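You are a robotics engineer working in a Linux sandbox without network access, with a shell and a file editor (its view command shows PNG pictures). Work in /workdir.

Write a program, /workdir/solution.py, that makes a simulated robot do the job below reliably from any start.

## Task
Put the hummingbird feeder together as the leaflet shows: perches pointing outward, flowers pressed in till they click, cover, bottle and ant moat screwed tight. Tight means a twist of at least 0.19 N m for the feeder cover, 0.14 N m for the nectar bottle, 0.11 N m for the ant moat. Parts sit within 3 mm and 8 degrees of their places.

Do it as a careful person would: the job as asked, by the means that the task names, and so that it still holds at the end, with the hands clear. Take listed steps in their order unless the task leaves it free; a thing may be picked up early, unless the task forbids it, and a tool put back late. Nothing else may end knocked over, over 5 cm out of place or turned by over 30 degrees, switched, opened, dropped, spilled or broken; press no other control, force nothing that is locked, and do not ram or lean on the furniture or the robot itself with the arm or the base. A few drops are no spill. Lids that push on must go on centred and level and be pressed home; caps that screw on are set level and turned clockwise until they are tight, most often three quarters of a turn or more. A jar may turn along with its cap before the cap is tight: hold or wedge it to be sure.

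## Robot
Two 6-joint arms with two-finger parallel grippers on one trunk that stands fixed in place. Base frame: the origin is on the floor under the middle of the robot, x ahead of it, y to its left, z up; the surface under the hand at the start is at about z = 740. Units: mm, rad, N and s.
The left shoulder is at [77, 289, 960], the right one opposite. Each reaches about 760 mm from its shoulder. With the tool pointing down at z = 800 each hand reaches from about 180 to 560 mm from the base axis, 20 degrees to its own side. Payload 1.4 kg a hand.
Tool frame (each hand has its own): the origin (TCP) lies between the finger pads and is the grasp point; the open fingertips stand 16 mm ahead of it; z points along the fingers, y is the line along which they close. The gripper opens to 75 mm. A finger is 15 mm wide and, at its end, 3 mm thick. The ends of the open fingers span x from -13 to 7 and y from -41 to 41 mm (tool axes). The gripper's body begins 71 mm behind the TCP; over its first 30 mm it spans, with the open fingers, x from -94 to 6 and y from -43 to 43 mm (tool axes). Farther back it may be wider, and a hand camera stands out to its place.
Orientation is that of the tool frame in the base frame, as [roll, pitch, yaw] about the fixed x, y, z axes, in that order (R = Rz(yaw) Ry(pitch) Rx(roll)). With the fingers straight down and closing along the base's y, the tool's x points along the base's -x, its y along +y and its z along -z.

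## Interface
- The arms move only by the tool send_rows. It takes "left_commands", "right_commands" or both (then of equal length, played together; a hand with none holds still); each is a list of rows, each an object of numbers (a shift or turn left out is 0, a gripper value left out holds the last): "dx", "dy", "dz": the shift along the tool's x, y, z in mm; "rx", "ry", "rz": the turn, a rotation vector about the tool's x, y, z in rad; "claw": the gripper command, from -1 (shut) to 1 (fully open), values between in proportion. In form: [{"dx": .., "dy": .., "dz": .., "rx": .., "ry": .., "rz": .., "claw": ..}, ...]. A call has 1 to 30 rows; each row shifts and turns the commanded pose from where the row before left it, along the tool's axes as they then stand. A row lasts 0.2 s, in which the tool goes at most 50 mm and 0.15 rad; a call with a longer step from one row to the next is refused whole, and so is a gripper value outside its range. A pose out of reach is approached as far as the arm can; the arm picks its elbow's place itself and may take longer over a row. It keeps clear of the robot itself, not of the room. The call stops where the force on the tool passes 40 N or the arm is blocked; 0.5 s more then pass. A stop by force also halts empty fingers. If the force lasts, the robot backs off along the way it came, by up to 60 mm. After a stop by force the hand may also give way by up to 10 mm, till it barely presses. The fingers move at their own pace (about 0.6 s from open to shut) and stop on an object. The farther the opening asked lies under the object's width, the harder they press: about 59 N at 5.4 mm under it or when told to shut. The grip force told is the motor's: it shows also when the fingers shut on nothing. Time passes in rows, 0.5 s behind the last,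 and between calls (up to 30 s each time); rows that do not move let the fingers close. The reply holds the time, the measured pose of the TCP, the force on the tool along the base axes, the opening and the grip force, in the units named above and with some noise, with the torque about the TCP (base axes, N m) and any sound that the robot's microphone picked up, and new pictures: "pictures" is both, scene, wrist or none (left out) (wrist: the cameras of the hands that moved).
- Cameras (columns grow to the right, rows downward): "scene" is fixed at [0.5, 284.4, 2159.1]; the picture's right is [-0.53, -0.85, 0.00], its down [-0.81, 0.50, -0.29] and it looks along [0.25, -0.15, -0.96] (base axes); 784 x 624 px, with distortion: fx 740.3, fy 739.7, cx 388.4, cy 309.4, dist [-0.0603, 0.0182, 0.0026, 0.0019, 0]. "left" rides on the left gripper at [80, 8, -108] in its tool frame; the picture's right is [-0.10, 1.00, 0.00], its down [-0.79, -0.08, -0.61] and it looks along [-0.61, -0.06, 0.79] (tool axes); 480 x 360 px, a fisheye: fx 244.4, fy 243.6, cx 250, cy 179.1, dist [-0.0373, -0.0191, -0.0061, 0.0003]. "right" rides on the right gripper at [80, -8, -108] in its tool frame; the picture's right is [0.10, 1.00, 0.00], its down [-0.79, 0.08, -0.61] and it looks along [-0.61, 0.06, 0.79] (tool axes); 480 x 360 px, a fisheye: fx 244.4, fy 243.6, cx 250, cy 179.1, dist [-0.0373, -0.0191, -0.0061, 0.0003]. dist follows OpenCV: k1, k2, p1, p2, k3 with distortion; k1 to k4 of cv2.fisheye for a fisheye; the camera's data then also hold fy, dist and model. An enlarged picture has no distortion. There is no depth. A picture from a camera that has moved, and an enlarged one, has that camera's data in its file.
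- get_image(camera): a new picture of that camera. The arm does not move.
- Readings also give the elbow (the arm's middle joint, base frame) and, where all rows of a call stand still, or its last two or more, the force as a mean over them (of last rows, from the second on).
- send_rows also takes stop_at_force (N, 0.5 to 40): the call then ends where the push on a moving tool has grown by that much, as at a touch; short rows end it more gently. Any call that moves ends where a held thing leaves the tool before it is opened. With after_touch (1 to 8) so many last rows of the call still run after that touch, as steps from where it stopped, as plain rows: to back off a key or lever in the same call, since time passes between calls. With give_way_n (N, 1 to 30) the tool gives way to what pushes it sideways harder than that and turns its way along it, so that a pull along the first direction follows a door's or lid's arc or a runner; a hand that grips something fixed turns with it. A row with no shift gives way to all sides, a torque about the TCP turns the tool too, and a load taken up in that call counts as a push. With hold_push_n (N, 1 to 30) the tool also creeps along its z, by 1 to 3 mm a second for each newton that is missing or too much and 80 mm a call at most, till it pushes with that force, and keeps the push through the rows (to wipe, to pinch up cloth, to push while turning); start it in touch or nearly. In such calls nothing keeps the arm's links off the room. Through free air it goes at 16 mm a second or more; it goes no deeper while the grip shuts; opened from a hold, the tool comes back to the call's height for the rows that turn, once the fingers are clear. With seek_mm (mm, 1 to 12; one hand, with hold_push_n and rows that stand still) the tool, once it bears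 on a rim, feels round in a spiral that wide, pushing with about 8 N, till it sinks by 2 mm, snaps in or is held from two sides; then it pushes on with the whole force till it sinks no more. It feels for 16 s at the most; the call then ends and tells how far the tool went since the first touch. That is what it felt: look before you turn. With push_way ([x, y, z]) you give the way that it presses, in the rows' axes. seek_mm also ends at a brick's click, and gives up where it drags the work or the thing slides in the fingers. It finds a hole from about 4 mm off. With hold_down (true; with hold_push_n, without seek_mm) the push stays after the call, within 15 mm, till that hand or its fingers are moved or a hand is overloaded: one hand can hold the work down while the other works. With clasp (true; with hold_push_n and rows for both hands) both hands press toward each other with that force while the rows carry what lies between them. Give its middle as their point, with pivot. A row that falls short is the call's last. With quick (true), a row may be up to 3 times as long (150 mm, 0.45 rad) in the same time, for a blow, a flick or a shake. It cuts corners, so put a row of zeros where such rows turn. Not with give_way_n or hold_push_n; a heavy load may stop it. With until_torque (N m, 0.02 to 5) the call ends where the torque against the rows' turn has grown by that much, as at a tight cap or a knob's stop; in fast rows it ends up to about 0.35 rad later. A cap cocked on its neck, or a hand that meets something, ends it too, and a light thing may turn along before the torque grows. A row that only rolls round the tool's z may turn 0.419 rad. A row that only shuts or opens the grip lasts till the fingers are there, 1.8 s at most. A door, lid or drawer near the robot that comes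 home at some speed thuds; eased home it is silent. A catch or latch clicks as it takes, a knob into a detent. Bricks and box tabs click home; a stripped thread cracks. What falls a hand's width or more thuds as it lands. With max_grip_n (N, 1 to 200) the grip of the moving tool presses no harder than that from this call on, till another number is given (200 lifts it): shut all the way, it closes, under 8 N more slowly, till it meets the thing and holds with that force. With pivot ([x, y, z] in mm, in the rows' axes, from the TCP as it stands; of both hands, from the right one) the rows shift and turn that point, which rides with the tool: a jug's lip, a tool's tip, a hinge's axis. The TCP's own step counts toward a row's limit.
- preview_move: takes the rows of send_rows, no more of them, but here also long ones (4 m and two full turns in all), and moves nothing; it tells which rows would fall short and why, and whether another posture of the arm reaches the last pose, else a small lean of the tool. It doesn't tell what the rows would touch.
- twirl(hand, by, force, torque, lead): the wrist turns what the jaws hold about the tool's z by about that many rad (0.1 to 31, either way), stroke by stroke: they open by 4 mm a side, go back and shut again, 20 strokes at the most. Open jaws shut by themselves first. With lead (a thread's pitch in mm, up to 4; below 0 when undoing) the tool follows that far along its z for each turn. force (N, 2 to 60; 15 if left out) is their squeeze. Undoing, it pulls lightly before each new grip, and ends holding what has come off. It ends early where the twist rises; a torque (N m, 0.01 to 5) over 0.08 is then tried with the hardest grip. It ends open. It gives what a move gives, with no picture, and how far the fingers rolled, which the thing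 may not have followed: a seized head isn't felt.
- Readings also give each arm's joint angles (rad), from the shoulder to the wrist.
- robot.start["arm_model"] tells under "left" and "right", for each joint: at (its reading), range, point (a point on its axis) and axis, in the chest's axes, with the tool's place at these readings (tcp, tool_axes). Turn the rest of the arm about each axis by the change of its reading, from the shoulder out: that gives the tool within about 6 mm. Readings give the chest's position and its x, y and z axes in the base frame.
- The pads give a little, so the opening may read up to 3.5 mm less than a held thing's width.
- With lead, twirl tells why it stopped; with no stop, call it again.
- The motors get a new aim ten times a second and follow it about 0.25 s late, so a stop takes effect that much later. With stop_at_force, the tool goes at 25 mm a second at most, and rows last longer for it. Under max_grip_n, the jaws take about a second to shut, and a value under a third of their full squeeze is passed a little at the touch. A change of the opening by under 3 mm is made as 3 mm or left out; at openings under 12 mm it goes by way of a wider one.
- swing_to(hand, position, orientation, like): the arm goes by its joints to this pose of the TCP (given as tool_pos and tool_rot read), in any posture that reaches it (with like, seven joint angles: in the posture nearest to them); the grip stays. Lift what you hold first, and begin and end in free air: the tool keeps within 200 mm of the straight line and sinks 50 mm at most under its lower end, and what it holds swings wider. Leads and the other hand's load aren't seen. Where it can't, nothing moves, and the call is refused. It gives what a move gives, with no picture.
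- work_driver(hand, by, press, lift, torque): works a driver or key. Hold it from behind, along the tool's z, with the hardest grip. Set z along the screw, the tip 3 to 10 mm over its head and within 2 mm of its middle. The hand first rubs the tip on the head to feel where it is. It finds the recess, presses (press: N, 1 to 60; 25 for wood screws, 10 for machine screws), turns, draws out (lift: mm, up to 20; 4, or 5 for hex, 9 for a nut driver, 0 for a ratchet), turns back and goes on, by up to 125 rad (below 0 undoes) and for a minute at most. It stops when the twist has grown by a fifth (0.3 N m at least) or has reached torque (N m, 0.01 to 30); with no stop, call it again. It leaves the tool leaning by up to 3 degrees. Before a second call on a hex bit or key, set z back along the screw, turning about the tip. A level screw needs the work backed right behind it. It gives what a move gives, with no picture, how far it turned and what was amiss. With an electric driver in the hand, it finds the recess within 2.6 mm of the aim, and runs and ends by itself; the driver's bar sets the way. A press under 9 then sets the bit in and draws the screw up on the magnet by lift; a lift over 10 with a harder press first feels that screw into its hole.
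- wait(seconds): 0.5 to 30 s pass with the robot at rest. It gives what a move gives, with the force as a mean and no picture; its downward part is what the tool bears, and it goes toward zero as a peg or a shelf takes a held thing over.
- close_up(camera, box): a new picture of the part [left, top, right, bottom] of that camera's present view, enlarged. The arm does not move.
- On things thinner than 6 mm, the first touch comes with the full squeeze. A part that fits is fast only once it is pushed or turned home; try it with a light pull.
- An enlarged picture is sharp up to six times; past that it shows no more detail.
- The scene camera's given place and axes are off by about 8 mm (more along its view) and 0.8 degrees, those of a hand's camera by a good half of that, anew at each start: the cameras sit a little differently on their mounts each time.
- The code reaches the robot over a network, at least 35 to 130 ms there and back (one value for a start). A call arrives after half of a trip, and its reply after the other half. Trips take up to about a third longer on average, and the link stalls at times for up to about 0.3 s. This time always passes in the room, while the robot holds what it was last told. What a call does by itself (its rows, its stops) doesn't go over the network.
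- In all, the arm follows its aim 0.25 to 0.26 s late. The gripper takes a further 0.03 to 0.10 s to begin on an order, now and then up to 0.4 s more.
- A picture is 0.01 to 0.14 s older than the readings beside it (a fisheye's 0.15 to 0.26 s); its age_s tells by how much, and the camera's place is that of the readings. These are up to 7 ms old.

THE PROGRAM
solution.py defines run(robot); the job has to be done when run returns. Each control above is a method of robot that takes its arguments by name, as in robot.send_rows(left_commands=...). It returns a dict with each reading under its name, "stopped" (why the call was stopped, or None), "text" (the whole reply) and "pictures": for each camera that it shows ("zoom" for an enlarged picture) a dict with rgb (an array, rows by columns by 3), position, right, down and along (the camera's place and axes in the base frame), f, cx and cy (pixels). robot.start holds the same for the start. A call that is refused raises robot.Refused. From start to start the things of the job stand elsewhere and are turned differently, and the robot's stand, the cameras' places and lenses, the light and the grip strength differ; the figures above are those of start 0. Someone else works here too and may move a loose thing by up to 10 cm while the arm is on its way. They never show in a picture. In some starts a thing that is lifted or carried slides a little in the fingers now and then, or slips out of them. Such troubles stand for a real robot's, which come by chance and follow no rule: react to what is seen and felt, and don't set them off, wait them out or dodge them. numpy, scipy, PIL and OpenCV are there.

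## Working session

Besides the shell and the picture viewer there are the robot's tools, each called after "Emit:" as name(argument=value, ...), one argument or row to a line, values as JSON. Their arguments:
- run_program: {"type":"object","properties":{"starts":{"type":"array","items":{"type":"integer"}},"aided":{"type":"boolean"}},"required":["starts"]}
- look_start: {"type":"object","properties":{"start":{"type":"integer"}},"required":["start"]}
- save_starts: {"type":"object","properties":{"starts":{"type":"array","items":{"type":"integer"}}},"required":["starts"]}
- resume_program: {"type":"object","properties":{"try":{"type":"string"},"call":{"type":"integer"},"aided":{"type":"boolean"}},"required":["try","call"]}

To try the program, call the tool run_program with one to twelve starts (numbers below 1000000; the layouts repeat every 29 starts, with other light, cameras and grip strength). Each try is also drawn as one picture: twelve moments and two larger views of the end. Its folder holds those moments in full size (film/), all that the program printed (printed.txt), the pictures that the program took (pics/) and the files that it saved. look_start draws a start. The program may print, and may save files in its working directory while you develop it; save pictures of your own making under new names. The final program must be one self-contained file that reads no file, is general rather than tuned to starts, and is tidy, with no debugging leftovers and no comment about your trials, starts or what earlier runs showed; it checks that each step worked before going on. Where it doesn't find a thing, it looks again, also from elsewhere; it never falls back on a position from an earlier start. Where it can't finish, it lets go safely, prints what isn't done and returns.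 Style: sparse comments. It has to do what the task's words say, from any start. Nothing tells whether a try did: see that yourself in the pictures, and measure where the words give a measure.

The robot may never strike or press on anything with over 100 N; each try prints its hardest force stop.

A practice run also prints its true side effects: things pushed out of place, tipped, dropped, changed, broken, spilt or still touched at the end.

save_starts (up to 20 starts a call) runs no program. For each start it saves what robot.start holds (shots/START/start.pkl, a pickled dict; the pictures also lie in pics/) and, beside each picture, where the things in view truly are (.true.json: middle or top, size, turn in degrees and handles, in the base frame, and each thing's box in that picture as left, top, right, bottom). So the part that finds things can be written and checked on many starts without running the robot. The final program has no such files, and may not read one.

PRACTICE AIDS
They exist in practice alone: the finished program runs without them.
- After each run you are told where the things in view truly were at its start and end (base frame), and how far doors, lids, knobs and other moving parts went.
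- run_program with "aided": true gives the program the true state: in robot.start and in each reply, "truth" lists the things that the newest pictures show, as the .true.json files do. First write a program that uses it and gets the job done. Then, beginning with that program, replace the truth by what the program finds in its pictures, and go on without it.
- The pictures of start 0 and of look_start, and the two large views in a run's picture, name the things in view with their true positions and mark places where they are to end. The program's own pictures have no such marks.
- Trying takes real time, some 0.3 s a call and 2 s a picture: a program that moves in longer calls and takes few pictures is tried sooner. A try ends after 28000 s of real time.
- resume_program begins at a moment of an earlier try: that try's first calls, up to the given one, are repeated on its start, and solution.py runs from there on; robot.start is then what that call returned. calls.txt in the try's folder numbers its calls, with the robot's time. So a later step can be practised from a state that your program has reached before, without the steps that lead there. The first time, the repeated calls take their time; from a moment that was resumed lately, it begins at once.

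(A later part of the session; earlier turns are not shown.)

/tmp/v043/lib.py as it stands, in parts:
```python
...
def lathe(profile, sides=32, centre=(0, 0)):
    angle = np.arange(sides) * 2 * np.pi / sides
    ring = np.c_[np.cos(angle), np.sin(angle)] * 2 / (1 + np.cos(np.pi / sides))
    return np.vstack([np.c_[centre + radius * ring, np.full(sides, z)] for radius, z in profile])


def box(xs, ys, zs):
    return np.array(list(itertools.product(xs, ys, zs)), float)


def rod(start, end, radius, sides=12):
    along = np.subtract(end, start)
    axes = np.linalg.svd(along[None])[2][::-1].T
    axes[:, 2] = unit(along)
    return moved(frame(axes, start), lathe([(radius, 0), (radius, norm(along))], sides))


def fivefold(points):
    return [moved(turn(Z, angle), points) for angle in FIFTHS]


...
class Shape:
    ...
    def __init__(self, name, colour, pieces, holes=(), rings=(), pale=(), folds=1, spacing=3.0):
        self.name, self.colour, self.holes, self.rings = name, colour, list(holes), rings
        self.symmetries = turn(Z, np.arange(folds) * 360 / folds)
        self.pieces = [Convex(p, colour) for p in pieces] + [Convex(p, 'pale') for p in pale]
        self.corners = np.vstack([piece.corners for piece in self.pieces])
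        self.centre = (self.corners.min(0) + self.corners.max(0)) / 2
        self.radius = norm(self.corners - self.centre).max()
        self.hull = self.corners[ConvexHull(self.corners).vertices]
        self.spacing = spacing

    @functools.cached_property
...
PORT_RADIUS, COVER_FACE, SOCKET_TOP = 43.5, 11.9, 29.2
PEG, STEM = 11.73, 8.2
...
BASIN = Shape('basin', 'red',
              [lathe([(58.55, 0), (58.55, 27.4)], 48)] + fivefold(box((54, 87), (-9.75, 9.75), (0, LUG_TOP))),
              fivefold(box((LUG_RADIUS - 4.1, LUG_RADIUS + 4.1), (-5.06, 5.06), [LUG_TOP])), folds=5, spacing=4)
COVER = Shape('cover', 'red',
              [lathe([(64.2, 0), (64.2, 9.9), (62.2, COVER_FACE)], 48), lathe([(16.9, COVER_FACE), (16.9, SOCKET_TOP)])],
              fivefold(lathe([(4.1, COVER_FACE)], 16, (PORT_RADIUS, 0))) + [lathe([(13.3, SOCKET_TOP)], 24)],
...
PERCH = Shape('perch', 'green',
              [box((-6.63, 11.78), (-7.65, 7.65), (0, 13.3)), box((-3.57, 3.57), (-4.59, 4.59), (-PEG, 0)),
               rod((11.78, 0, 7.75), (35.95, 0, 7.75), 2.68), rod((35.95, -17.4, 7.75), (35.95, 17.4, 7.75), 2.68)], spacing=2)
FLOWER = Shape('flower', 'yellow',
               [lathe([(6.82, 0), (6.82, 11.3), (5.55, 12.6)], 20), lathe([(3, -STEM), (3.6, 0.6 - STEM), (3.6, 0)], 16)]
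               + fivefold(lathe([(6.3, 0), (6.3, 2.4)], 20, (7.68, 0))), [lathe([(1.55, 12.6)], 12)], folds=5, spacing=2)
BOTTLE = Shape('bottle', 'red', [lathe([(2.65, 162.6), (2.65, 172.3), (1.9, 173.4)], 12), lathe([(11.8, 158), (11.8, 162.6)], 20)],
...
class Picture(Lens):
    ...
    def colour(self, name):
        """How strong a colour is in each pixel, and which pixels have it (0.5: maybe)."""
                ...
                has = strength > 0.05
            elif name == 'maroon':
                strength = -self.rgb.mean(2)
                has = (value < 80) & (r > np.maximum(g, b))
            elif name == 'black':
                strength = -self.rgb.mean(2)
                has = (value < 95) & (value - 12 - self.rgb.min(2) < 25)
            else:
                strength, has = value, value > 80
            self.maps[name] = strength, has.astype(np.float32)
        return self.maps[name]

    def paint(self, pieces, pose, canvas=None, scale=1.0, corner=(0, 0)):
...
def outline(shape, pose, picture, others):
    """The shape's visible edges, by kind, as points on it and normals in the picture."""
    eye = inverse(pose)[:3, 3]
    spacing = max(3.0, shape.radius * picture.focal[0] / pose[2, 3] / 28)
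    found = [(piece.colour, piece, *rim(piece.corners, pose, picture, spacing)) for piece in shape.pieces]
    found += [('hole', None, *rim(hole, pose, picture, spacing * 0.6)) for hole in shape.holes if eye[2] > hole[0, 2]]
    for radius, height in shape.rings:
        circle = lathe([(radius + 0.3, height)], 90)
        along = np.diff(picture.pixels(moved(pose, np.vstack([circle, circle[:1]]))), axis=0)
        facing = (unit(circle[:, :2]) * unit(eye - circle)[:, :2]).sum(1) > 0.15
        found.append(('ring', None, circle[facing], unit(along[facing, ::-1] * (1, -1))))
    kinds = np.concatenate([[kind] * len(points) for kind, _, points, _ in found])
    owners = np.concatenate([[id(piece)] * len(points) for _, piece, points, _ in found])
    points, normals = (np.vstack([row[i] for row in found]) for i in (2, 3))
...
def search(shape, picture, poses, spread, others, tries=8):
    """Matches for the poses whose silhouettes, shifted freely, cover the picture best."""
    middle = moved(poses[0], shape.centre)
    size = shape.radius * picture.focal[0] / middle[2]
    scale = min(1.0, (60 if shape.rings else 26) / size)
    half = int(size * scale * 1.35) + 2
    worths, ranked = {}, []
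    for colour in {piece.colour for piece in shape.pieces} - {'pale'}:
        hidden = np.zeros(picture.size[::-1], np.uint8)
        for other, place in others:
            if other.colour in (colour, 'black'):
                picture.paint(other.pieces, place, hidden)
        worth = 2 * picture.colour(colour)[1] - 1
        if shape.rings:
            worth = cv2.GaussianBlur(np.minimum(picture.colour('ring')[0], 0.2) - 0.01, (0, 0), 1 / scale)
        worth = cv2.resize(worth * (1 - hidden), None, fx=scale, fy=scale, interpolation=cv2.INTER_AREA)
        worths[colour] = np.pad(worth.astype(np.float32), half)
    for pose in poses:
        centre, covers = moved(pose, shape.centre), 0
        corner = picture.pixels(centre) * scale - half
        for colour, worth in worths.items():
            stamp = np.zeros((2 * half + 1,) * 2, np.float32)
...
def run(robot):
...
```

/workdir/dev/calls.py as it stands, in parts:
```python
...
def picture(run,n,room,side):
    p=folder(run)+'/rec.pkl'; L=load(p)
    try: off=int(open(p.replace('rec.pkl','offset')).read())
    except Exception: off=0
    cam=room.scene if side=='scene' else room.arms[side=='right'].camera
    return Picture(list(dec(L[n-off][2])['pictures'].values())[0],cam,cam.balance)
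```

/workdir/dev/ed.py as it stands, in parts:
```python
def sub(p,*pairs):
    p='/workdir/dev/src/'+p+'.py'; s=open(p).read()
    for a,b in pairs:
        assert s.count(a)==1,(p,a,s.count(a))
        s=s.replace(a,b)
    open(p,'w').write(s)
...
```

```bash
cd /workdir/dev; cat sfit2.py; echo ------; cat t22.py; echo -----; cat t23.py t24.py; echo ----; cat rec.py dv.py ed.py dump.py
```

```text
from dv import *
import lib, sys, glob
from rec import *
import sfit
def cbox(xs,ys,zs,c):
    (x0,x1),(y0,y1),(z0,z1)=xs,ys,zs
    return np.vstack([box((x0,x1),(y0+c,y1-c),(z0+c,z1-c)),box((x0+c,x1-c),(y0,y1),(z0+c,z1-c)),box((x0+c,x1-c),(y0+c,y1-c),(z0,z1))])
def mk(name,p):
    if name=='basin': return Shape(name,'red',[lathe([(p['Rb'],p['zb']),(p['R'],p['hc']),(p['R2'],p['H'])],48)]+fivefold(cbox((54,p['L']),(-p['w'],p['w']),(p['z0'],p['h']),p['c'])),fivefold(box((p['Rh']-p['a'],p['Rh']+p['a']),(-p['b'],p['b']),[p['h']])))
    if name=='cover': return Shape(name,'red',[lathe([(p['R0'],0),(p['R'],1.5),(p['R'],p['h1']),(p['R2'],p['h'])],48),lathe([(p['rs'],p['h']),(p['rs'],p['H'])])],fivefold(lathe([(p['rh'],p['h'])],16,(p['Rh'],0)))+[lathe([(p['ri'],p['H'])],24)])
    if name=='perch': return Shape(name,'green',[cbox((p['x0'],p['x1']),(-p['w'],p['w']),(0,p['H']),p['c']),cbox((-p['a'],p['a']),(-p['b'],p['b']),(-p['s'],1),p['c2']),rod((11,0,p['za']),(p['L'],0,p['za']),p['r']),rod((p['L'],-p['W'],p['za']),(p['L'],p['W'],p['za']),p['r2'])])
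    return mk0(name,p)
mk0=sfit.mk; sfit.mk=mk
sfit.P.update(basin=dict(Rb=57,zb=0,R=58.55,hc=3,R2=58.55,H=27.4,L=87,w=9.75,z0=0,h=15.25,c=.5,Rh=74.3,a=4.1,b=5.06),
  cover=dict(R0=64,R=64.2,h1=9.9,R2=62.2,h=11.9,rs=16.9,H=29.2,rh=4.1,Rh=43.5,ri=13.3),
  perch=dict(x0=-6.63,x1=11.78,w=7.65,H=13.3,c=.5,c2=.5,a=3.57,b=4.59,s=11.73,za=7.75,L=35.95,r=2.68,r2=2.68,W=17.4),
  flower=dict(rk=6.82,H=12.6,c=1.3,rs=3.6,s=8.2,rp=6.3,t=2.4,Rp=7.68,rd=1.55),
  moat=dict(r0=13.8,h0=12,R0=20.8,R=22.1,h1=14.7,H=34.8,zr=56,Rr=7.75,rr=1.72,rp=2.2))
sfit.FIX.update(basin='Rh',cover='Rh')
SH={s.name:s for s in (BASIN,COVER,PERCH,FLOWER,MOAT,BOTTLE,BOARD,BLOCK)}
def views(name,runs,count,keep=lambda d:True):
    out=[]
    for run in runs:
        D=[d for d in pickle.load(open(folder(run)+'/views.pkl','rb')) if d['name']==name and d['score']>.68 and d['merit']>18 and keep(d)]
        kept=[]
        for d in sorted(D,key=lambda d:-d['merit']):
            if all(gap(d['pose'],k['pose'])[0]>12 or gap(d['pose'],k['pose'])[1]>8 for k in kept): kept.append(d)
        kept=[kept[i] for i in np.random.default_rng(0).permutation(len(kept))[:count]]
        L=load(folder(run)+'/rec.pkl'); st=dec(L[0][2])
        for d in kept:
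            pic=Picture(dec(L[d['call']][2])['pictures']['zoom'],None,white_balance(st['pictures'][d['side']]['rgb']))
            out.append([pic,d['pose'],[(SH[n] if isinstance(n,str) else gripper(n),p) for n,p in d['others']],0.0,run,d])
    return out
if __name__=='__main__':
    runs=['043_start%d'%i for i in (1,2,3,4,5)]
    for name in sys.argv[2:]:
        V=views(name,runs,int(sys.argv[1])); p,s=sfit.fit(name,V,(6,5,4,4,3,3))
------
# found/missed edges for dumped views: run name n...
from sfit2 import *
ims=[]
for a in sys.argv[2:]:
    run,n=a.split(':'); run='043_start'+run; n=int(n)
    D=[d for d in pickle.load(open(folder(run)+'/views.pkl','rb')) if d['name']==sys.argv[1] and d['call']<=n][-1]
    L=load(folder(run)+'/rec.pkl'); st=dec(L[0][2])
    pic=Picture(dec(L[D['call']][2])['pictures']['zoom'],None,white_balance(st['pictures'][D['side']]['rgb']))
    oth=[(SH[k] if isinstance(k,str) else gripper(k),p) for k,p in D['others']]; sh=SH[sys.argv[1]]
    poses=[D['pose']]+([D['pose']@shift(z=1.2)@turn(X,180)@shift(z=-1.2)] if sh is FLOWER else [])
    M=[Match(sh,pic,p,variance(3,3,3,6,6,6),oth,10) for p in poses]
    print(a,D['call'],[(round(m.score,2),round(m.merit),round(tilt(D['C']@m.pose))) for m in M])
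    m=M[0] if tilt(D['C']@M[0].pose)<90 else M[-1]
    ims.append(drawfound(sh,pic,m.pose,oth,(255*np.clip(pic.rgb/255,0,1)**.6).astype(np.uint8)))
mont(ims,4,400)
-----
from sfit2 import *
import sfit2, warnings; warnings.simplefilter('ignore')
def mk(name,p):
    if name=='flower':
        petal=lathe([(p['rp0'],0),(p['rp'],.6),(p['rp'],p['t']-.6),(p['rp2'],p['t'])],20)*(1+p['el']/6,1,1); petal[:,2]+=p['up']*petal[:,0]/6; petal[:,0]+=p['Rp']
        return Shape(name,'yellow',[lathe([(p['rk0'],0),(p['rk'],p['H']-p['c']),(p['rk']-p['c'],p['H'])],20),lathe([(p['rs']-p['c2'],-p['s']),(p['rs'],p['c2']-p['s']),(p['rs'],0)],16)]+fivefold(petal),[lathe([(p['rd'],p['zd'])],12)])
    if name=='basin': return Shape(name,'red',[lathe([(p['R'],p['zb']),(p['R'],p['H'])],48)]+fivefold(box((54,p['L']),(-p['w'],p['w']),(p['z0'],15.25))),fivefold(box((p['Rh']-p['a'],p['Rh']+p['a']),(-p['b'],p['b']),[15.25])))
sfit.mk=mk
sfit.P['flower']=dict(rk0=6.8,rk=6.82,H=12.6,zd=12.6,c=1.3,c2=.6,rs=3.7,s=8.2,rp0=6.1,rp=6.3,rp2=6.1,el=0,up=0,t=2.4,Rp=7.68,rd=1.55)
sfit.P['basin']=dict(R=59.3,zb=3.3,H=26.8,L=87,w=9.75,z0=0,Rh=74.3,a=4.1,b=5.06)
runs=['043_start%d'%i for i in (1,2,3,4,5)]; name=sys.argv[1]
V=views(name,runs,40,lambda d:d['merit']>30 and (name!='flower' or tilt(d['C']@d['pose'])<90)); p,s=sfit.fit(name,V,(8,6,5,4,4,3,3))
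from exp import *
job=ck.restore(None,folder('043_start2')+'/ck_486.pkl'); room=job.room; arm=room.arms[0]
for thing,seen,z in ((room.bottle,room.basin,95),(room.moat,room.bottle,24.5)):
    if thing is room.moat: room.bottle.hang(room.cover,room.cover.pose()@shift(z=12.3),np.eye(6))
    pose=job.parent(thing).pose()@shift(z=HEIGHTS[thing.shape][0]+4); out=[]
    for pitch in range(-90,101,10):
        tool=pose@shift(z=z)@turn(Y,180-pitch)@shift(x=1.5,z=-5); view=inverse(tool@arm.camera.local)
        oth=[(t.shape,view@t.pose()) for t in room.known(seen,thing)]+[(gripper(50),view@tool)]
        a=outline(seen.shape,view@seen.pose(),arm.camera.lens,oth+[(thing.shape,view@pose)])
        b=outline(thing.shape,view@pose,arm.camera.lens,oth)
        out.append((round(np.degrees(np.arcsin(tool[2,0]))),len(a[0]),int((a[0]=='ring').sum()),int((a[0]=='red').sum()),'|',len(b[0]),int((b[1][:,2]<13).sum())))
    print(thing.shape.name,*out,sep='\n')
for run,n in (('043_start1',1235),('043_start2',706),('043_start5',2130),('043_start5',1990),('043_start2',606)):
    L=load(folder(run)+'/rec.pkl')
    k,kw,r=[l for l in L[:n] if l[0]=='send_rows'][-1]; s='left' if 'left_commands' in kw else 'right'
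    print(run,n,np.degrees(np.arcsin(Rotation.from_euler('xyz',r[s+'_tool_rot']).as_matrix()[2,0])))
----
import pickle, time, numpy as np, cv2
class Rec:
    def __init__(s,robot): s.robot=robot; s.start=robot.start; s.Refused=robot.Refused; s.n=0; s.f=open('rec.pkl','wb'); s.put('start',{},robot.start); s.truth=None
    def put(s,name,kw,r):
        r=dict(r)
        if 'pictures' in r and r['pictures']: r['pictures']={k:{**v,'rgb':cv2.imencode('.png',v['rgb'])[1]} for k,v in r['pictures'].items()}
        pickle.dump((name,kw,r),s.f); s.f.flush()
    def __getattr__(s,name):
        f=getattr(s.robot,name)
        def call(**kw):
            r=f(**kw); s.n+=1; s.put(name,kw,r)
            if r.get('truth'): s.truth=r['truth']
            return r
        return call
def load(path):
    out=[]; f=open(path,'rb')
    while True:
        try: n,kw,r=pickle.load(f)
        except EOFError: return out
        out.append((n,kw,r))
def dec(r):
    r=dict(r)
    if r.get('pictures'): r['pictures']={k:{**v,'rgb':cv2.imdecode(v['rgb'],-1)} for k,v in r['pictures'].items()}
    return r
class Replay:
    class Refused(Exception): pass
    def __init__(s,path): s.log=load(path); s.start=dec(s.log[0][2]); s.n=0; s.truth=None
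    def __getattr__(s,name):
        def call(**kw):
            s.n+=1
            if s.n>=len(s.log) or s.log[s.n][0]!=name: raise EOFError(f'diverged at {s.n}: {name}')
            return dec(s.log[s.n][2])
        return call
def folder(run):
    import os,glob
    d=f'/workdir/runs/{run}'
    return d if os.path.isdir(d) else sorted(glob.glob(d+'*'))[0]
from lib import *
import pickle
from mont import mont
np.set_printoptions(precision=2,suppress=True,linewidth=170)
def draw(shape,pic,pose,others=(),im=None,col=(0,255,255)):
    im=np.clip(pic.rgb,0,255).astype(np.uint8).copy() if im is None else im
    k,P,N=outline(shape,pose,pic,others)
    for u in pic.pixels(moved(pose,P)): cv2.circle(im,(int(u[0]*16),int(u[1]*16)),14,col,-1,cv2.LINE_AA,4)
    return im
def drawfound(shape,pic,pose,others=(),im=None):
    im=np.clip(pic.rgb,0,255).astype(np.uint8).copy() if im is None else im
    k,P,N=outline(shape,pose,pic,others); U=pic.pixels(moved(pose,P))
    for kind in set(k):
        r=k==kind; off,f=pic.edges(kind,U[r],N[r],3.0)
        for u,o,g in zip(U[r],off,f): cv2.circle(im,(int(u[0]*16),int(u[1]*16)),20,(255,0,255) if not g else (0,255,0) if abs(o)<1.4 else (0,160,255),-1,cv2.LINE_AA,4)
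    return im
def sub(p,*pairs):
    p='/workdir/dev/src/'+p+'.py'; s=open(p).read()
    for a,b in pairs:
        assert s.count(a)==1,(p,a,s.count(a))
        s=s.replace(a,b)
    open(p,'w').write(s)
def cut(p,a,b,new):
    p='/workdir/dev/src/'+p+'.py'; s=open(p).read(); i=s.index(a); j=s.index(b,i) if b else len(s)
    open(p,'w').write(s[:i]+new+s[j:])
from rp import *
import lib,io
run=sys.argv[1]; r=replay(run); out=[]
lib.Room.look=exp._look if False else lib.Room.look
import exp; lib.Room.look=exp._look; ck.save=lambda *a:None
A=lib.Room.accept
def accept(self,camera,thing,match):
    A(self,camera,thing,match)
    if camera.arm:
        view=inverse(camera.pose())
        oth=[(t.shape.name,view@t.pose()) for t in self.known(thing)]+[(arm.opening,view@arm.pose()) for arm in self.arms]
        out.append(dict(call=r.n,name=thing.shape.name,side=camera.name,pose=match.pose,est=view@thing.pose(),C=camera.pose(),others=oth,score=match.score,merit=match.merit,
            held=bool(self.holder(thing)),load=camera.arm.load and camera.arm.load.shape.name,fitted=thing.fitted,surprise=self.last[0]))
lib.Room.accept=accept
try:
    with contextlib.redirect_stdout(io.StringIO()): lib.run(r)
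except EOFError as e: print(e)
pickle.dump(out,open(folder(run)+'/views.pkl','wb')); print(run,r.n,len(out))
```

```bash
cd /workdir/dev; cat seg calls.py; grep -n "plan.*bottle" /workdir/runs/043_start*/log.txt | cut -c1-220; ./seg 043_start2 486 625 170 | tail -50
```

```text
#!/bin/bash
# seg run a b : log lines between call numbers
./lg $1 ${4:-150} | awk -v a=$2 -v b=$3 '{if($2 ~ /^[0-9]+$/) n=$2} n>=a && n<=b' | grep -v '^Setback'
import sys,glob
from dv import *
from rec import *
def brief(path,a,b,text=False):
    L=load(path); off=0
    try: off=int(open(path.replace('rec.pkl','offset')).read())
    except Exception: pass
    for i,(n,kw,r) in enumerate(L):
        if not a<=i+off<=b or n=='start': continue
        if n in('close_up','get_image'): print(i+off,n,kw.get('camera')); continue
        side=kw.get('hand') or ('left' if 'left_commands' in kw else 'right'); rows=kw.get(side+'_commands',[])
        s=np.array([[q.get(k,0) for k in ROW_KEYS] for q in rows]).reshape(-1,6).sum(0); s[3:]=np.degrees(s[3:])
        o={k:v for k,v in kw.items() if 'commands' not in k and k!='hand'}
        print(i+off,n[:5],side[0],len(rows),s.round(1),o or '','>',np.array(r[side+'_tool_pos']),'F',np.array(r[side+'_wrist_force']),'M',np.array(r[side+'_moment']),'w',r[side+'_gripper_width'],r[side+'_finger_force'],r['stopped'] or '',extra(r))
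def extra(r):
    return ' | '.join(l for l in r['text'].split('\n') if not l.startswith(('time_s','left_','right_','chest','left joints','right joints')))
def pics(path,ns,cols=4,size=300):
    L=load(path); off=0
    try: off=int(open(path.replace('rec.pkl','offset')).read())
    except Exception: pass
    has=[i+off for i,(n,k,r) in enumerate(L) if n in('close_up','get_image')]; ns=[min(has,key=lambda h:abs(h-n)) for n in ns]
    import os; ov=lambda n:path.replace('rec.pkl',f'ov_{n}.jpg')
    ims=[cv2.imread(ov(n))[...,::-1] if os.path.exists(ov(n)) else list(dec(L[n-off][2])['pictures'].values())[0]['rgb'] for n in ns]; mont(ims,min(cols,len(ims)),size,labels=ns)
if __name__=='__main__':
    p=folder(sys.argv[1])+'/rec.pkl'
    if sys.argv[2]=='p': pics(p,[int(a) for a in sys.argv[4:]],4,int(sys.argv[3]))
    else: brief(p,int(sys.argv[2]),int(sys.argv[3]))
def picture(run,n,room,side):
    p=folder(run)+'/rec.pkl'; L=load(p)
    try: off=int(open(p.replace('rec.pkl','offset')).read())
    except Exception: off=0
    cam=room.scene if side=='scene' else room.arms[side=='right'].camera
    return Picture(list(dec(L[n-off][2])['pictures'].values())[0],cam,cam.balance)
/workdir/runs/043_start1/log.txt:823: plan 950 bottle [('right', 'main', 42, 50, array([378., -72., 879.]))]
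/workdir/runs/043_start1/log.txt:825: plan 954 bottle [('right', 'main', 23, 20, array([ 408., -327.,  771.])), ('right', 'main', 40, 50, array([378., -74., 877.]))]
/workdir/runs/043_start1/log.txt:831: plan 964 bottle [('right', 'main', 22, 20, array([ 408., -324.,  767.])), ('right', 'main', 40, 50, array([378., -74., 877.]))]
/workdir/runs/043_start1/log.txt:834: plan 972 bottle [('right', 'main', 39, 50, array([378., -74., 877.]))]
/workdir/runs/043_start1/log.txt:840: plan 981 bottle [('right', 'main', 39, 50, array([378., -72., 877.]))]
/workdir/runs/043_start1/log.txt:967: plan 1109 bottle [('right', 'main', 59, 61, array([375., -69., 876.]))]
/workdir/runs/043_start2/log.txt:371: plan 486 bottle [('right', 'neck', 12, 0, array([ 535., -280.,  776.])), ('right', 'main', 40, 50, array([287., -97., 877.]))]
/workdir/runs/043_start2/log.txt:377: plan 497 bottle [('right', 'neck', 13, 19, array([ 556., -418.,  776.])), ('right', 'main', 40, 50, array([287., -94., 880.]))]
/workdir/runs/043_start2/log.txt:380: plan 504 bottle [('right', 'main', 40, 50, array([287., -94., 880.]))]
/workdir/runs/043_start2/log.txt:386: plan 512 bottle [('right', 'main', 40, 49, array([287., -96., 879.]))]
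/workdir/runs/043_start2/log.txt:402: plan 530 bottle [('right', 'main', 10, 49, array([286., -96., 879.]))]
/workdir/runs/043_start2/log.txt:416: plan 545 bottle [('right', 'main', 10, 49, array([286., -96., 879.]))]
/workdir/runs/043_start2/log.txt:428: plan 559 bottle [('right', 'main', 10, 49, array([286., -96., 879.]))]
/workdir/runs/043_start2/log.txt:444: plan 576 bottle [('right', 'main', 10, 41, array([466.,  70., 770.])), ('left', 'main', 40, 50, array([285., -92., 879.]))]
/workdir/runs/043_start2/log.txt:447: plan 586 bottle [('left', 'main', 40, 50, array([285., -92., 879.]))]
/workdir/runs/043_start2/log.txt:453: plan 598 bottle [('left', 'main', 40, 50, array([286., -91., 878.]))]
/workdir/runs/043_start4/log.txt:520: plan 667 bottle [('right', 'main', 52, 40, array([ 399., -128.,  880.]))]
/workdir/runs/043_start4/log.txt:526: plan 677 bottle [('right', 'main', 54, 40, array([ 397., -125.,  878.]))]
/workdir/runs/043_start4/log.txt:539: plan 693 bottle [('right', 'main', 11, 41, array([ 400., -132.,  878.]))]
/workdir/runs/043_start4/log.txt:558: plan 713 bottle [('right', 'main', 10, 40, array([ 396., -125.,  879.]))]
/workdir/runs/043_start4/log.txt:571: plan 730 bottle [('right', 'main', 11, 41, array([ 400., -132.,  878.]))]
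/workdir/runs/043_start4/log.txt:588: plan 748 bottle [('right', 'main', 10, 40, array([ 396., -125.,  879.]))]
/workdir/runs/043_start4/log.txt:599: plan 763 bottle [('right', 'main', 11, 41, array([ 400., -132.,  879.]))]
/workdir/runs/043_start4/log.txt:616: plan 781 bottle [('right', 'main', 10, 40, array([ 396., -125.,  879.]))]
/workdir/runs/043_start4/log.txt:629: plan 798 bottle [('right', 'main', 11, 41, array([ 400., -132.,  879.]))]
/workdir/runs/043_start4/log.txt:647: plan 814 bottle [('right', 'main', 41, 50, array([ 514., -542.,  772.]))]
/workdir/runs/043_start5/log.txt:1756: plan 1967 bottle [('right', 'main', 41, 50, array([ 413., -181.,  905.]))]
/workdir/runs/043_start5/log.txt:1762: plan 1977 bottle [('right', 'main', 43, 50, array([ 413., -181.,  904.]))]
/workdir/runs/043_start6/log.txt:372: plan 474 bottle [('right', 'main', 39, 50, array([303., -59., 877.]))]
/workdir/runs/043_start6/log.txt:378: plan 483 bottle [('right', 'main', 40, 50, array([303., -59., 883.]))]
 look 548 right bottle True [ 0.47 0. 0.94 43.85] [283.5 -93.7 894.5] 0.2
 look 549 right basin None [ 0.45 -8.28 4.08] [279.7 -95. 753.7] 0.0
 over 549 [ 0.5 1.59 14.01 0.17 -0.12 -0.08]
 look 551 right basin None [0.62 4.14 2.73] [279.7 -95. 753.7] 0.0
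 over 551 [-0.12 -1.26 1.15 0.41 0.02 -0.47]
 look 553 right basin None [0.65 5.61 2.14] [279.7 -95. 753.7] 0.0
 over 553 [ 0.61 0. -0.25 -0.01 -0.12 -0.25]
SETBACK 553 the feeder does not show
 discover right basin [ 338. -119. 758.] [ 0.63 4.76 -7.94] False
 discover scene basin [286. -94. 758.] [ 0.71 136.66 12.86] True
 plan 559 bottle [('right', 'main', 10, 49, ([286., -96., 879.]))]
 look 561 right bottle True [ 0.18 0. 0.93 42.33] [280. -97.5 891.5] 1.5
 look 562 right basin None [0.65 5.02 2.94] [279.7 -95. 753.7] 0.0
 over 562 [-3.7 6.57 11.02 0.24 1.48 1.11]
 look 564 right basin None [ 0.47 -5.7 3.08] [279.7 -95. 753.7] 0.0
 over 564 [ 1.13 1.51 -1.43 1.05 -0.12 -0.49]
 look 566 right basin None [ 0.46 -6.91 3.31] [279.7 -95. 753.7] 0.0
 over 566 [ 0.6 1.53 -0.54 0.47 -0.15 -0.34]
 look 568 right basin None [0.64 5.33 2.73] [279.7 -95. 753.7] 0.0
 over 568 [ 1. -0.24 0.43 0.04 -0.12 -0.18]
 look 570 right basin None [ 0.46 -7.37 3.51] [279.7 -95. 753.7] 0.0
 over 570 [ 0.67 1.13 0.59 0.51 -0.27 -0.18]
SETBACK 570 the feeder does not show
 discover right basin [ 339. -118. 758.] [ 0.59 2.28 -9.63] False
 discover scene basin [286. -94. 758.] [ 0.71 136.09 12.65] True
 plan 576 bottle [('right', 'main', 10, 41, ([466., 70., 770.])), ('left', 'main', 40, 50, ([285., -92., 879.]))]
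 look 580 right bottle True [ 0.59 0. 0.9 45.02] [473.7 76.7 787.7] 90.0
 look 586 right bottle True [ 0.39 0. 0.83 43.59] [475.9 78.2 767.9] 90.0
 plan 586 bottle [('left', 'main', 40, 50, ([285., -92., 879.]))]
 look 590 left bottle True [ 3.5 0. 0.89 56.38] [475.4 77.7 767.1] 89.8
 look 592 left bottle True [12.01 0. 0.92 44.55] [475.3 77.6 766.9] 89.6
 aimed 595 [ 0.62 -0.34 0.5 -0.05 0.19 -0.02]
 gripped 596 bottle 54.5 55.4 0.0 [1.3, 0.1, 3.6]
 look 598 left bottle True [ 2.03 0. 0.91 48.27] [475.7 76.3 786. ] 89.2
 plan 598 bottle [('left', 'main', 40, 50, ([286., -91., 878.]))]
 look 601 left bottle True [ 1.13 2. 0.92 41.02] [284. -91.9 896.9] 0.9
 look 602 left basin True [ 3. 0. 1. 10.35] [279.8 -94.9 753.7] 0.0
 over 602 [-0.7 -1.24 16.31 0.56 0.61 -0.88]
 look 604 left basin None [ 0.45 -7.76 2.5 ] [279.8 -94.9 753.7] 0.0
 over 604 [ 2.01 -0.4 0.3 -0.67 0.02 0.1 ]
 look 606 left basin None [ 0.45 -7.77 2.73] [279.8 -94.9 753.7] 0.0
 over 606 [-0.42 -0.76 0.25 -0.11 0.03 0.06]
 look 608 left basin None [ 0.46 -7.28 2.23] [279.8 -94.9 753.7] 0.0
 over 608 [ 0.53 0.05 0.69 0.07 -0.08 -0. ]
 down 609 25.5 26.6 [0.1, 0.2, 1.6] 
 down 610 21.0 24.9 [0.3, 0.9, 4.0] 
 look 618 right basin True [ 3.9 0. 0.99 46.65] [279.8 -94.9 753.7] 0.0
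 look 620 right basin True [ 7.34 0. 0.98 45.04] [279.8 -94.9 753.7] 0.0
 look 621 right bottle True [ 4.33 0. 0.78 40.12] [284.9 -93. 868.4] 0.2
 gripped 623 bottle 54.5 55.4 0 [0.7, -0.3, 1.0]
```

```bash
cd /workdir/dev; cat > cur.py <<'E'
from exp import *
import lib
def main(robot): lib.run(robot)
E
cat > /tmp/e1.py <<'E'
from ed import *
sub('b_shapes',
("""def rod(start, end""","""def bevelled(xs, ys, zs, bevel):
    bounds = np.array([xs, ys, zs])
    return np.vstack([box(*(bounds + np.outer(inset, (bevel, -bevel)))) for inset in 1 - np.eye(3)])


def rod(start, end"""),
("lathe([(58.55, 0), (58.55, 27.4)], 48)","lathe([(59.3, 3.2), (59.3, 26.6)], 48)"),
("lathe([(16.9, COVER_FACE), (16.9, SOCKET_TOP)])","lathe([(18.4, COVER_FACE), (18.4, SOCKET_TOP)])"),
("""              [box((-6.63, 11.78), (-7.65, 7.65), (0, 13.3)), box((-3.57, 3.57), (-4.59, 4.59), (-PEG, 0)),
               rod((11.78, 0, 7.75), (35.95, 0, 7.75), 2.68), rod((35.95, -17.4, 7.75), (35.95, 17.4, 7.75), 2.68)], spacing=2)""",
"""              [bevelled((-6.57, 12.03), (-7.8, 7.8), (0, 13.74), 0.63), bevelled((-3.62, 3.62), (-4.81, 4.81), (-PEG, 1), 0.69),
               rod((11, 0, 7.88), (35.95, 0, 7.88), 2.68), rod((35.95, -17.63, 7.88), (35.95, 17.63, 7.88), 2.68)], spacing=2)"""),
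("""lathe([(3, -STEM), (3.6, 0.6 - STEM), (3.6, 0)], 16)]
               + fivefold(lathe([(6.3, 0), (6.3, 2.4)], 20, (7.68, 0))), [lathe([(1.55, 12.6)], 12)], folds=5, spacing=2)""",
"""lathe([(2.3, -STEM), (3.76, 1.46 - STEM), (3.76, 0)], 16)]
               + fivefold(lathe([(6.75, 0), (6.75, 2.2), (6.55, 2.7)], 20) * (1.137, 1, 1) + (6.4, 0, 0)),
               [lathe([(1.55, 12.6)], 12)], folds=5, spacing=2)"""),
("""        self.spacing = spacing
""","""        self.spacing, self.core = spacing, max(self.pieces, key=lambda piece: piece.radius)
"""))
sub('c_vision',
("spacing * 0.6)) for hole","spacing * 0.35)) for hole"),
("""            else:
                strength, has = value, value > 80""","""            else:
                strength, has = self.rgb.min(2) if name == 'pale' else value, value > 80"""),
("""        hidden = np.zeros(picture.size[::-1], np.uint8)
        for other, place in others:
            if other.colour in (colour, 'black'):
                picture.paint(other.pieces, place, hidden)
        worth = 2 * picture.colour(colour)[1] - 1
""","""        hidden, covered = np.zeros((2, *picture.size[::-1]), np.uint8)
        for other, place in others:
            picture.paint(other.pieces, place, hidden if other.colour in (colour, 'black') else covered)
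        worth = np.maximum(2 * picture.colour(colour)[1] - 1, 0.7 * covered - 1)
"""))
E
python /tmp/e1.py; python build.py; grep -n "7.75\|26.5\|15.3\|18.4" src/g_plan.py src/i_feeder.py | cut -c1-170; cat rp.py; cat lg; sed -n 1,40p t21.py
```

```text
src/g_plan.py:47:                          ('main', shift(2.5, 0, 7) @ both, 15.3, 31, circle, (11, 13.5), 0),
src/g_plan.py:48:                          ('rod', [shift(23, 0, 7.75) @ turn(X, roll) @ end for roll in range(0, 360, 15) for end in both],
src/g_plan.py:50:                          ('ends', shift(2.5, 0, 7.75) @ both @ turn(Z, 90), 18.4, 34, (-70, -55, -40, -28, 28, 40, 55, 70), (20.8,), 3.0),
src/g_plan.py:54:                           ('petals', [shift(z=1.2)], 26.5, 42, circle, (8, 10, 12), 1.2)),
from exp import *
import glob,sys
class R2(Replay):
    def __getattr__(s,name):
        if name=='i': raise AttributeError
        def call(**kw):
            s.i+=1; s.n+=1
            if s.i>=len(s.log) or s.log[s.i][0]!=name: raise EOFError(f'diverged at {s.n}: {name}')
            return dec(s.log[s.i][2])
        return call
def replay(run,at=None):
    """robot that replays run from absolute call number at"""
    d=folder(run); r=R2(d+'/rec.pkl')
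    try: off=int(open(d+'/offset').read())
    except Exception: off=0
    r.i=(at-off) if at else 0; r.n=off+r.i
    return r
def frames(e):
    out={}; tb=e.__traceback__
    while tb: out[tb.tb_frame.f_code.co_name]=tb.tb_frame.f_locals; tb=tb.tb_next
    return out
import os; os.makedirs('/tmp/w',exist_ok=True); os.chdir('/tmp/w')
#!/bin/bash
d=$(ls -d /workdir/runs/* | tail -1); [ -n "$1" ] && { d=/workdir/runs/$1; [ -d $d ] || d=$(ls -d /workdir/runs/$1* | tail -1); }
sed -e 's/np.int64//g; s/array//g; s/  */ /g' $d/log.txt | cut -c1-${2:-170}
from rp import *
import lib
run,at,stop=sys.argv[1],int(sys.argv[2]),int(sys.argv[3])
r=replay(run,at); job=ck.restore(r,folder(run)+f'/ck_{at}.pkl'); r.n=at; room=job.room
T=lib.Room.track; ims=[]
def track(self,pic,thing):
    res=T(self,pic,thing)
    if thing is self.basin and r.n>=stop:
        others=self.around(pic.camera,thing); pose=inverse(pic.camera.pose())@thing.pose()
        im=cv2.resize((255*np.clip(pic.rgb/255,0,1)**.55).astype(np.uint8),None,fx=3,fy=3,interpolation=cv2.INTER_CUBIC)
        k,P,N=outline(thing.shape,pose,pic,others); U=pic.pixels(moved(pose,P))
        for kind in set(k):
            q=k==kind; off,f=pic.edges(kind,U[q],N[q],10.0)
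            for u,n,o,g in zip(U[q],N[q],off,f):
                cv2.circle(im,tuple(((u*3+1)*16).astype(int).tolist()),24,(0,255,255),-1,cv2.LINE_AA,4)
                if g: cv2.circle(im,tuple((((u+o*n)*3+1)*16).astype(int).tolist()),24,(255,255,0),-1,cv2.LINE_AA,4)
        cv2.imwrite('/workdir/pics/m.png',im[int(sys.argv[4]):,:,::-1]); raise EOFError
    return res
lib.Room.track=track
try: job.fit()
except EOFError as e: print(e)Traceback (most recent call last):
  File "/tmp/e1.py", line 1, in <module>
    from ed import *
ModuleNotFoundError: No module named 'ed'
```

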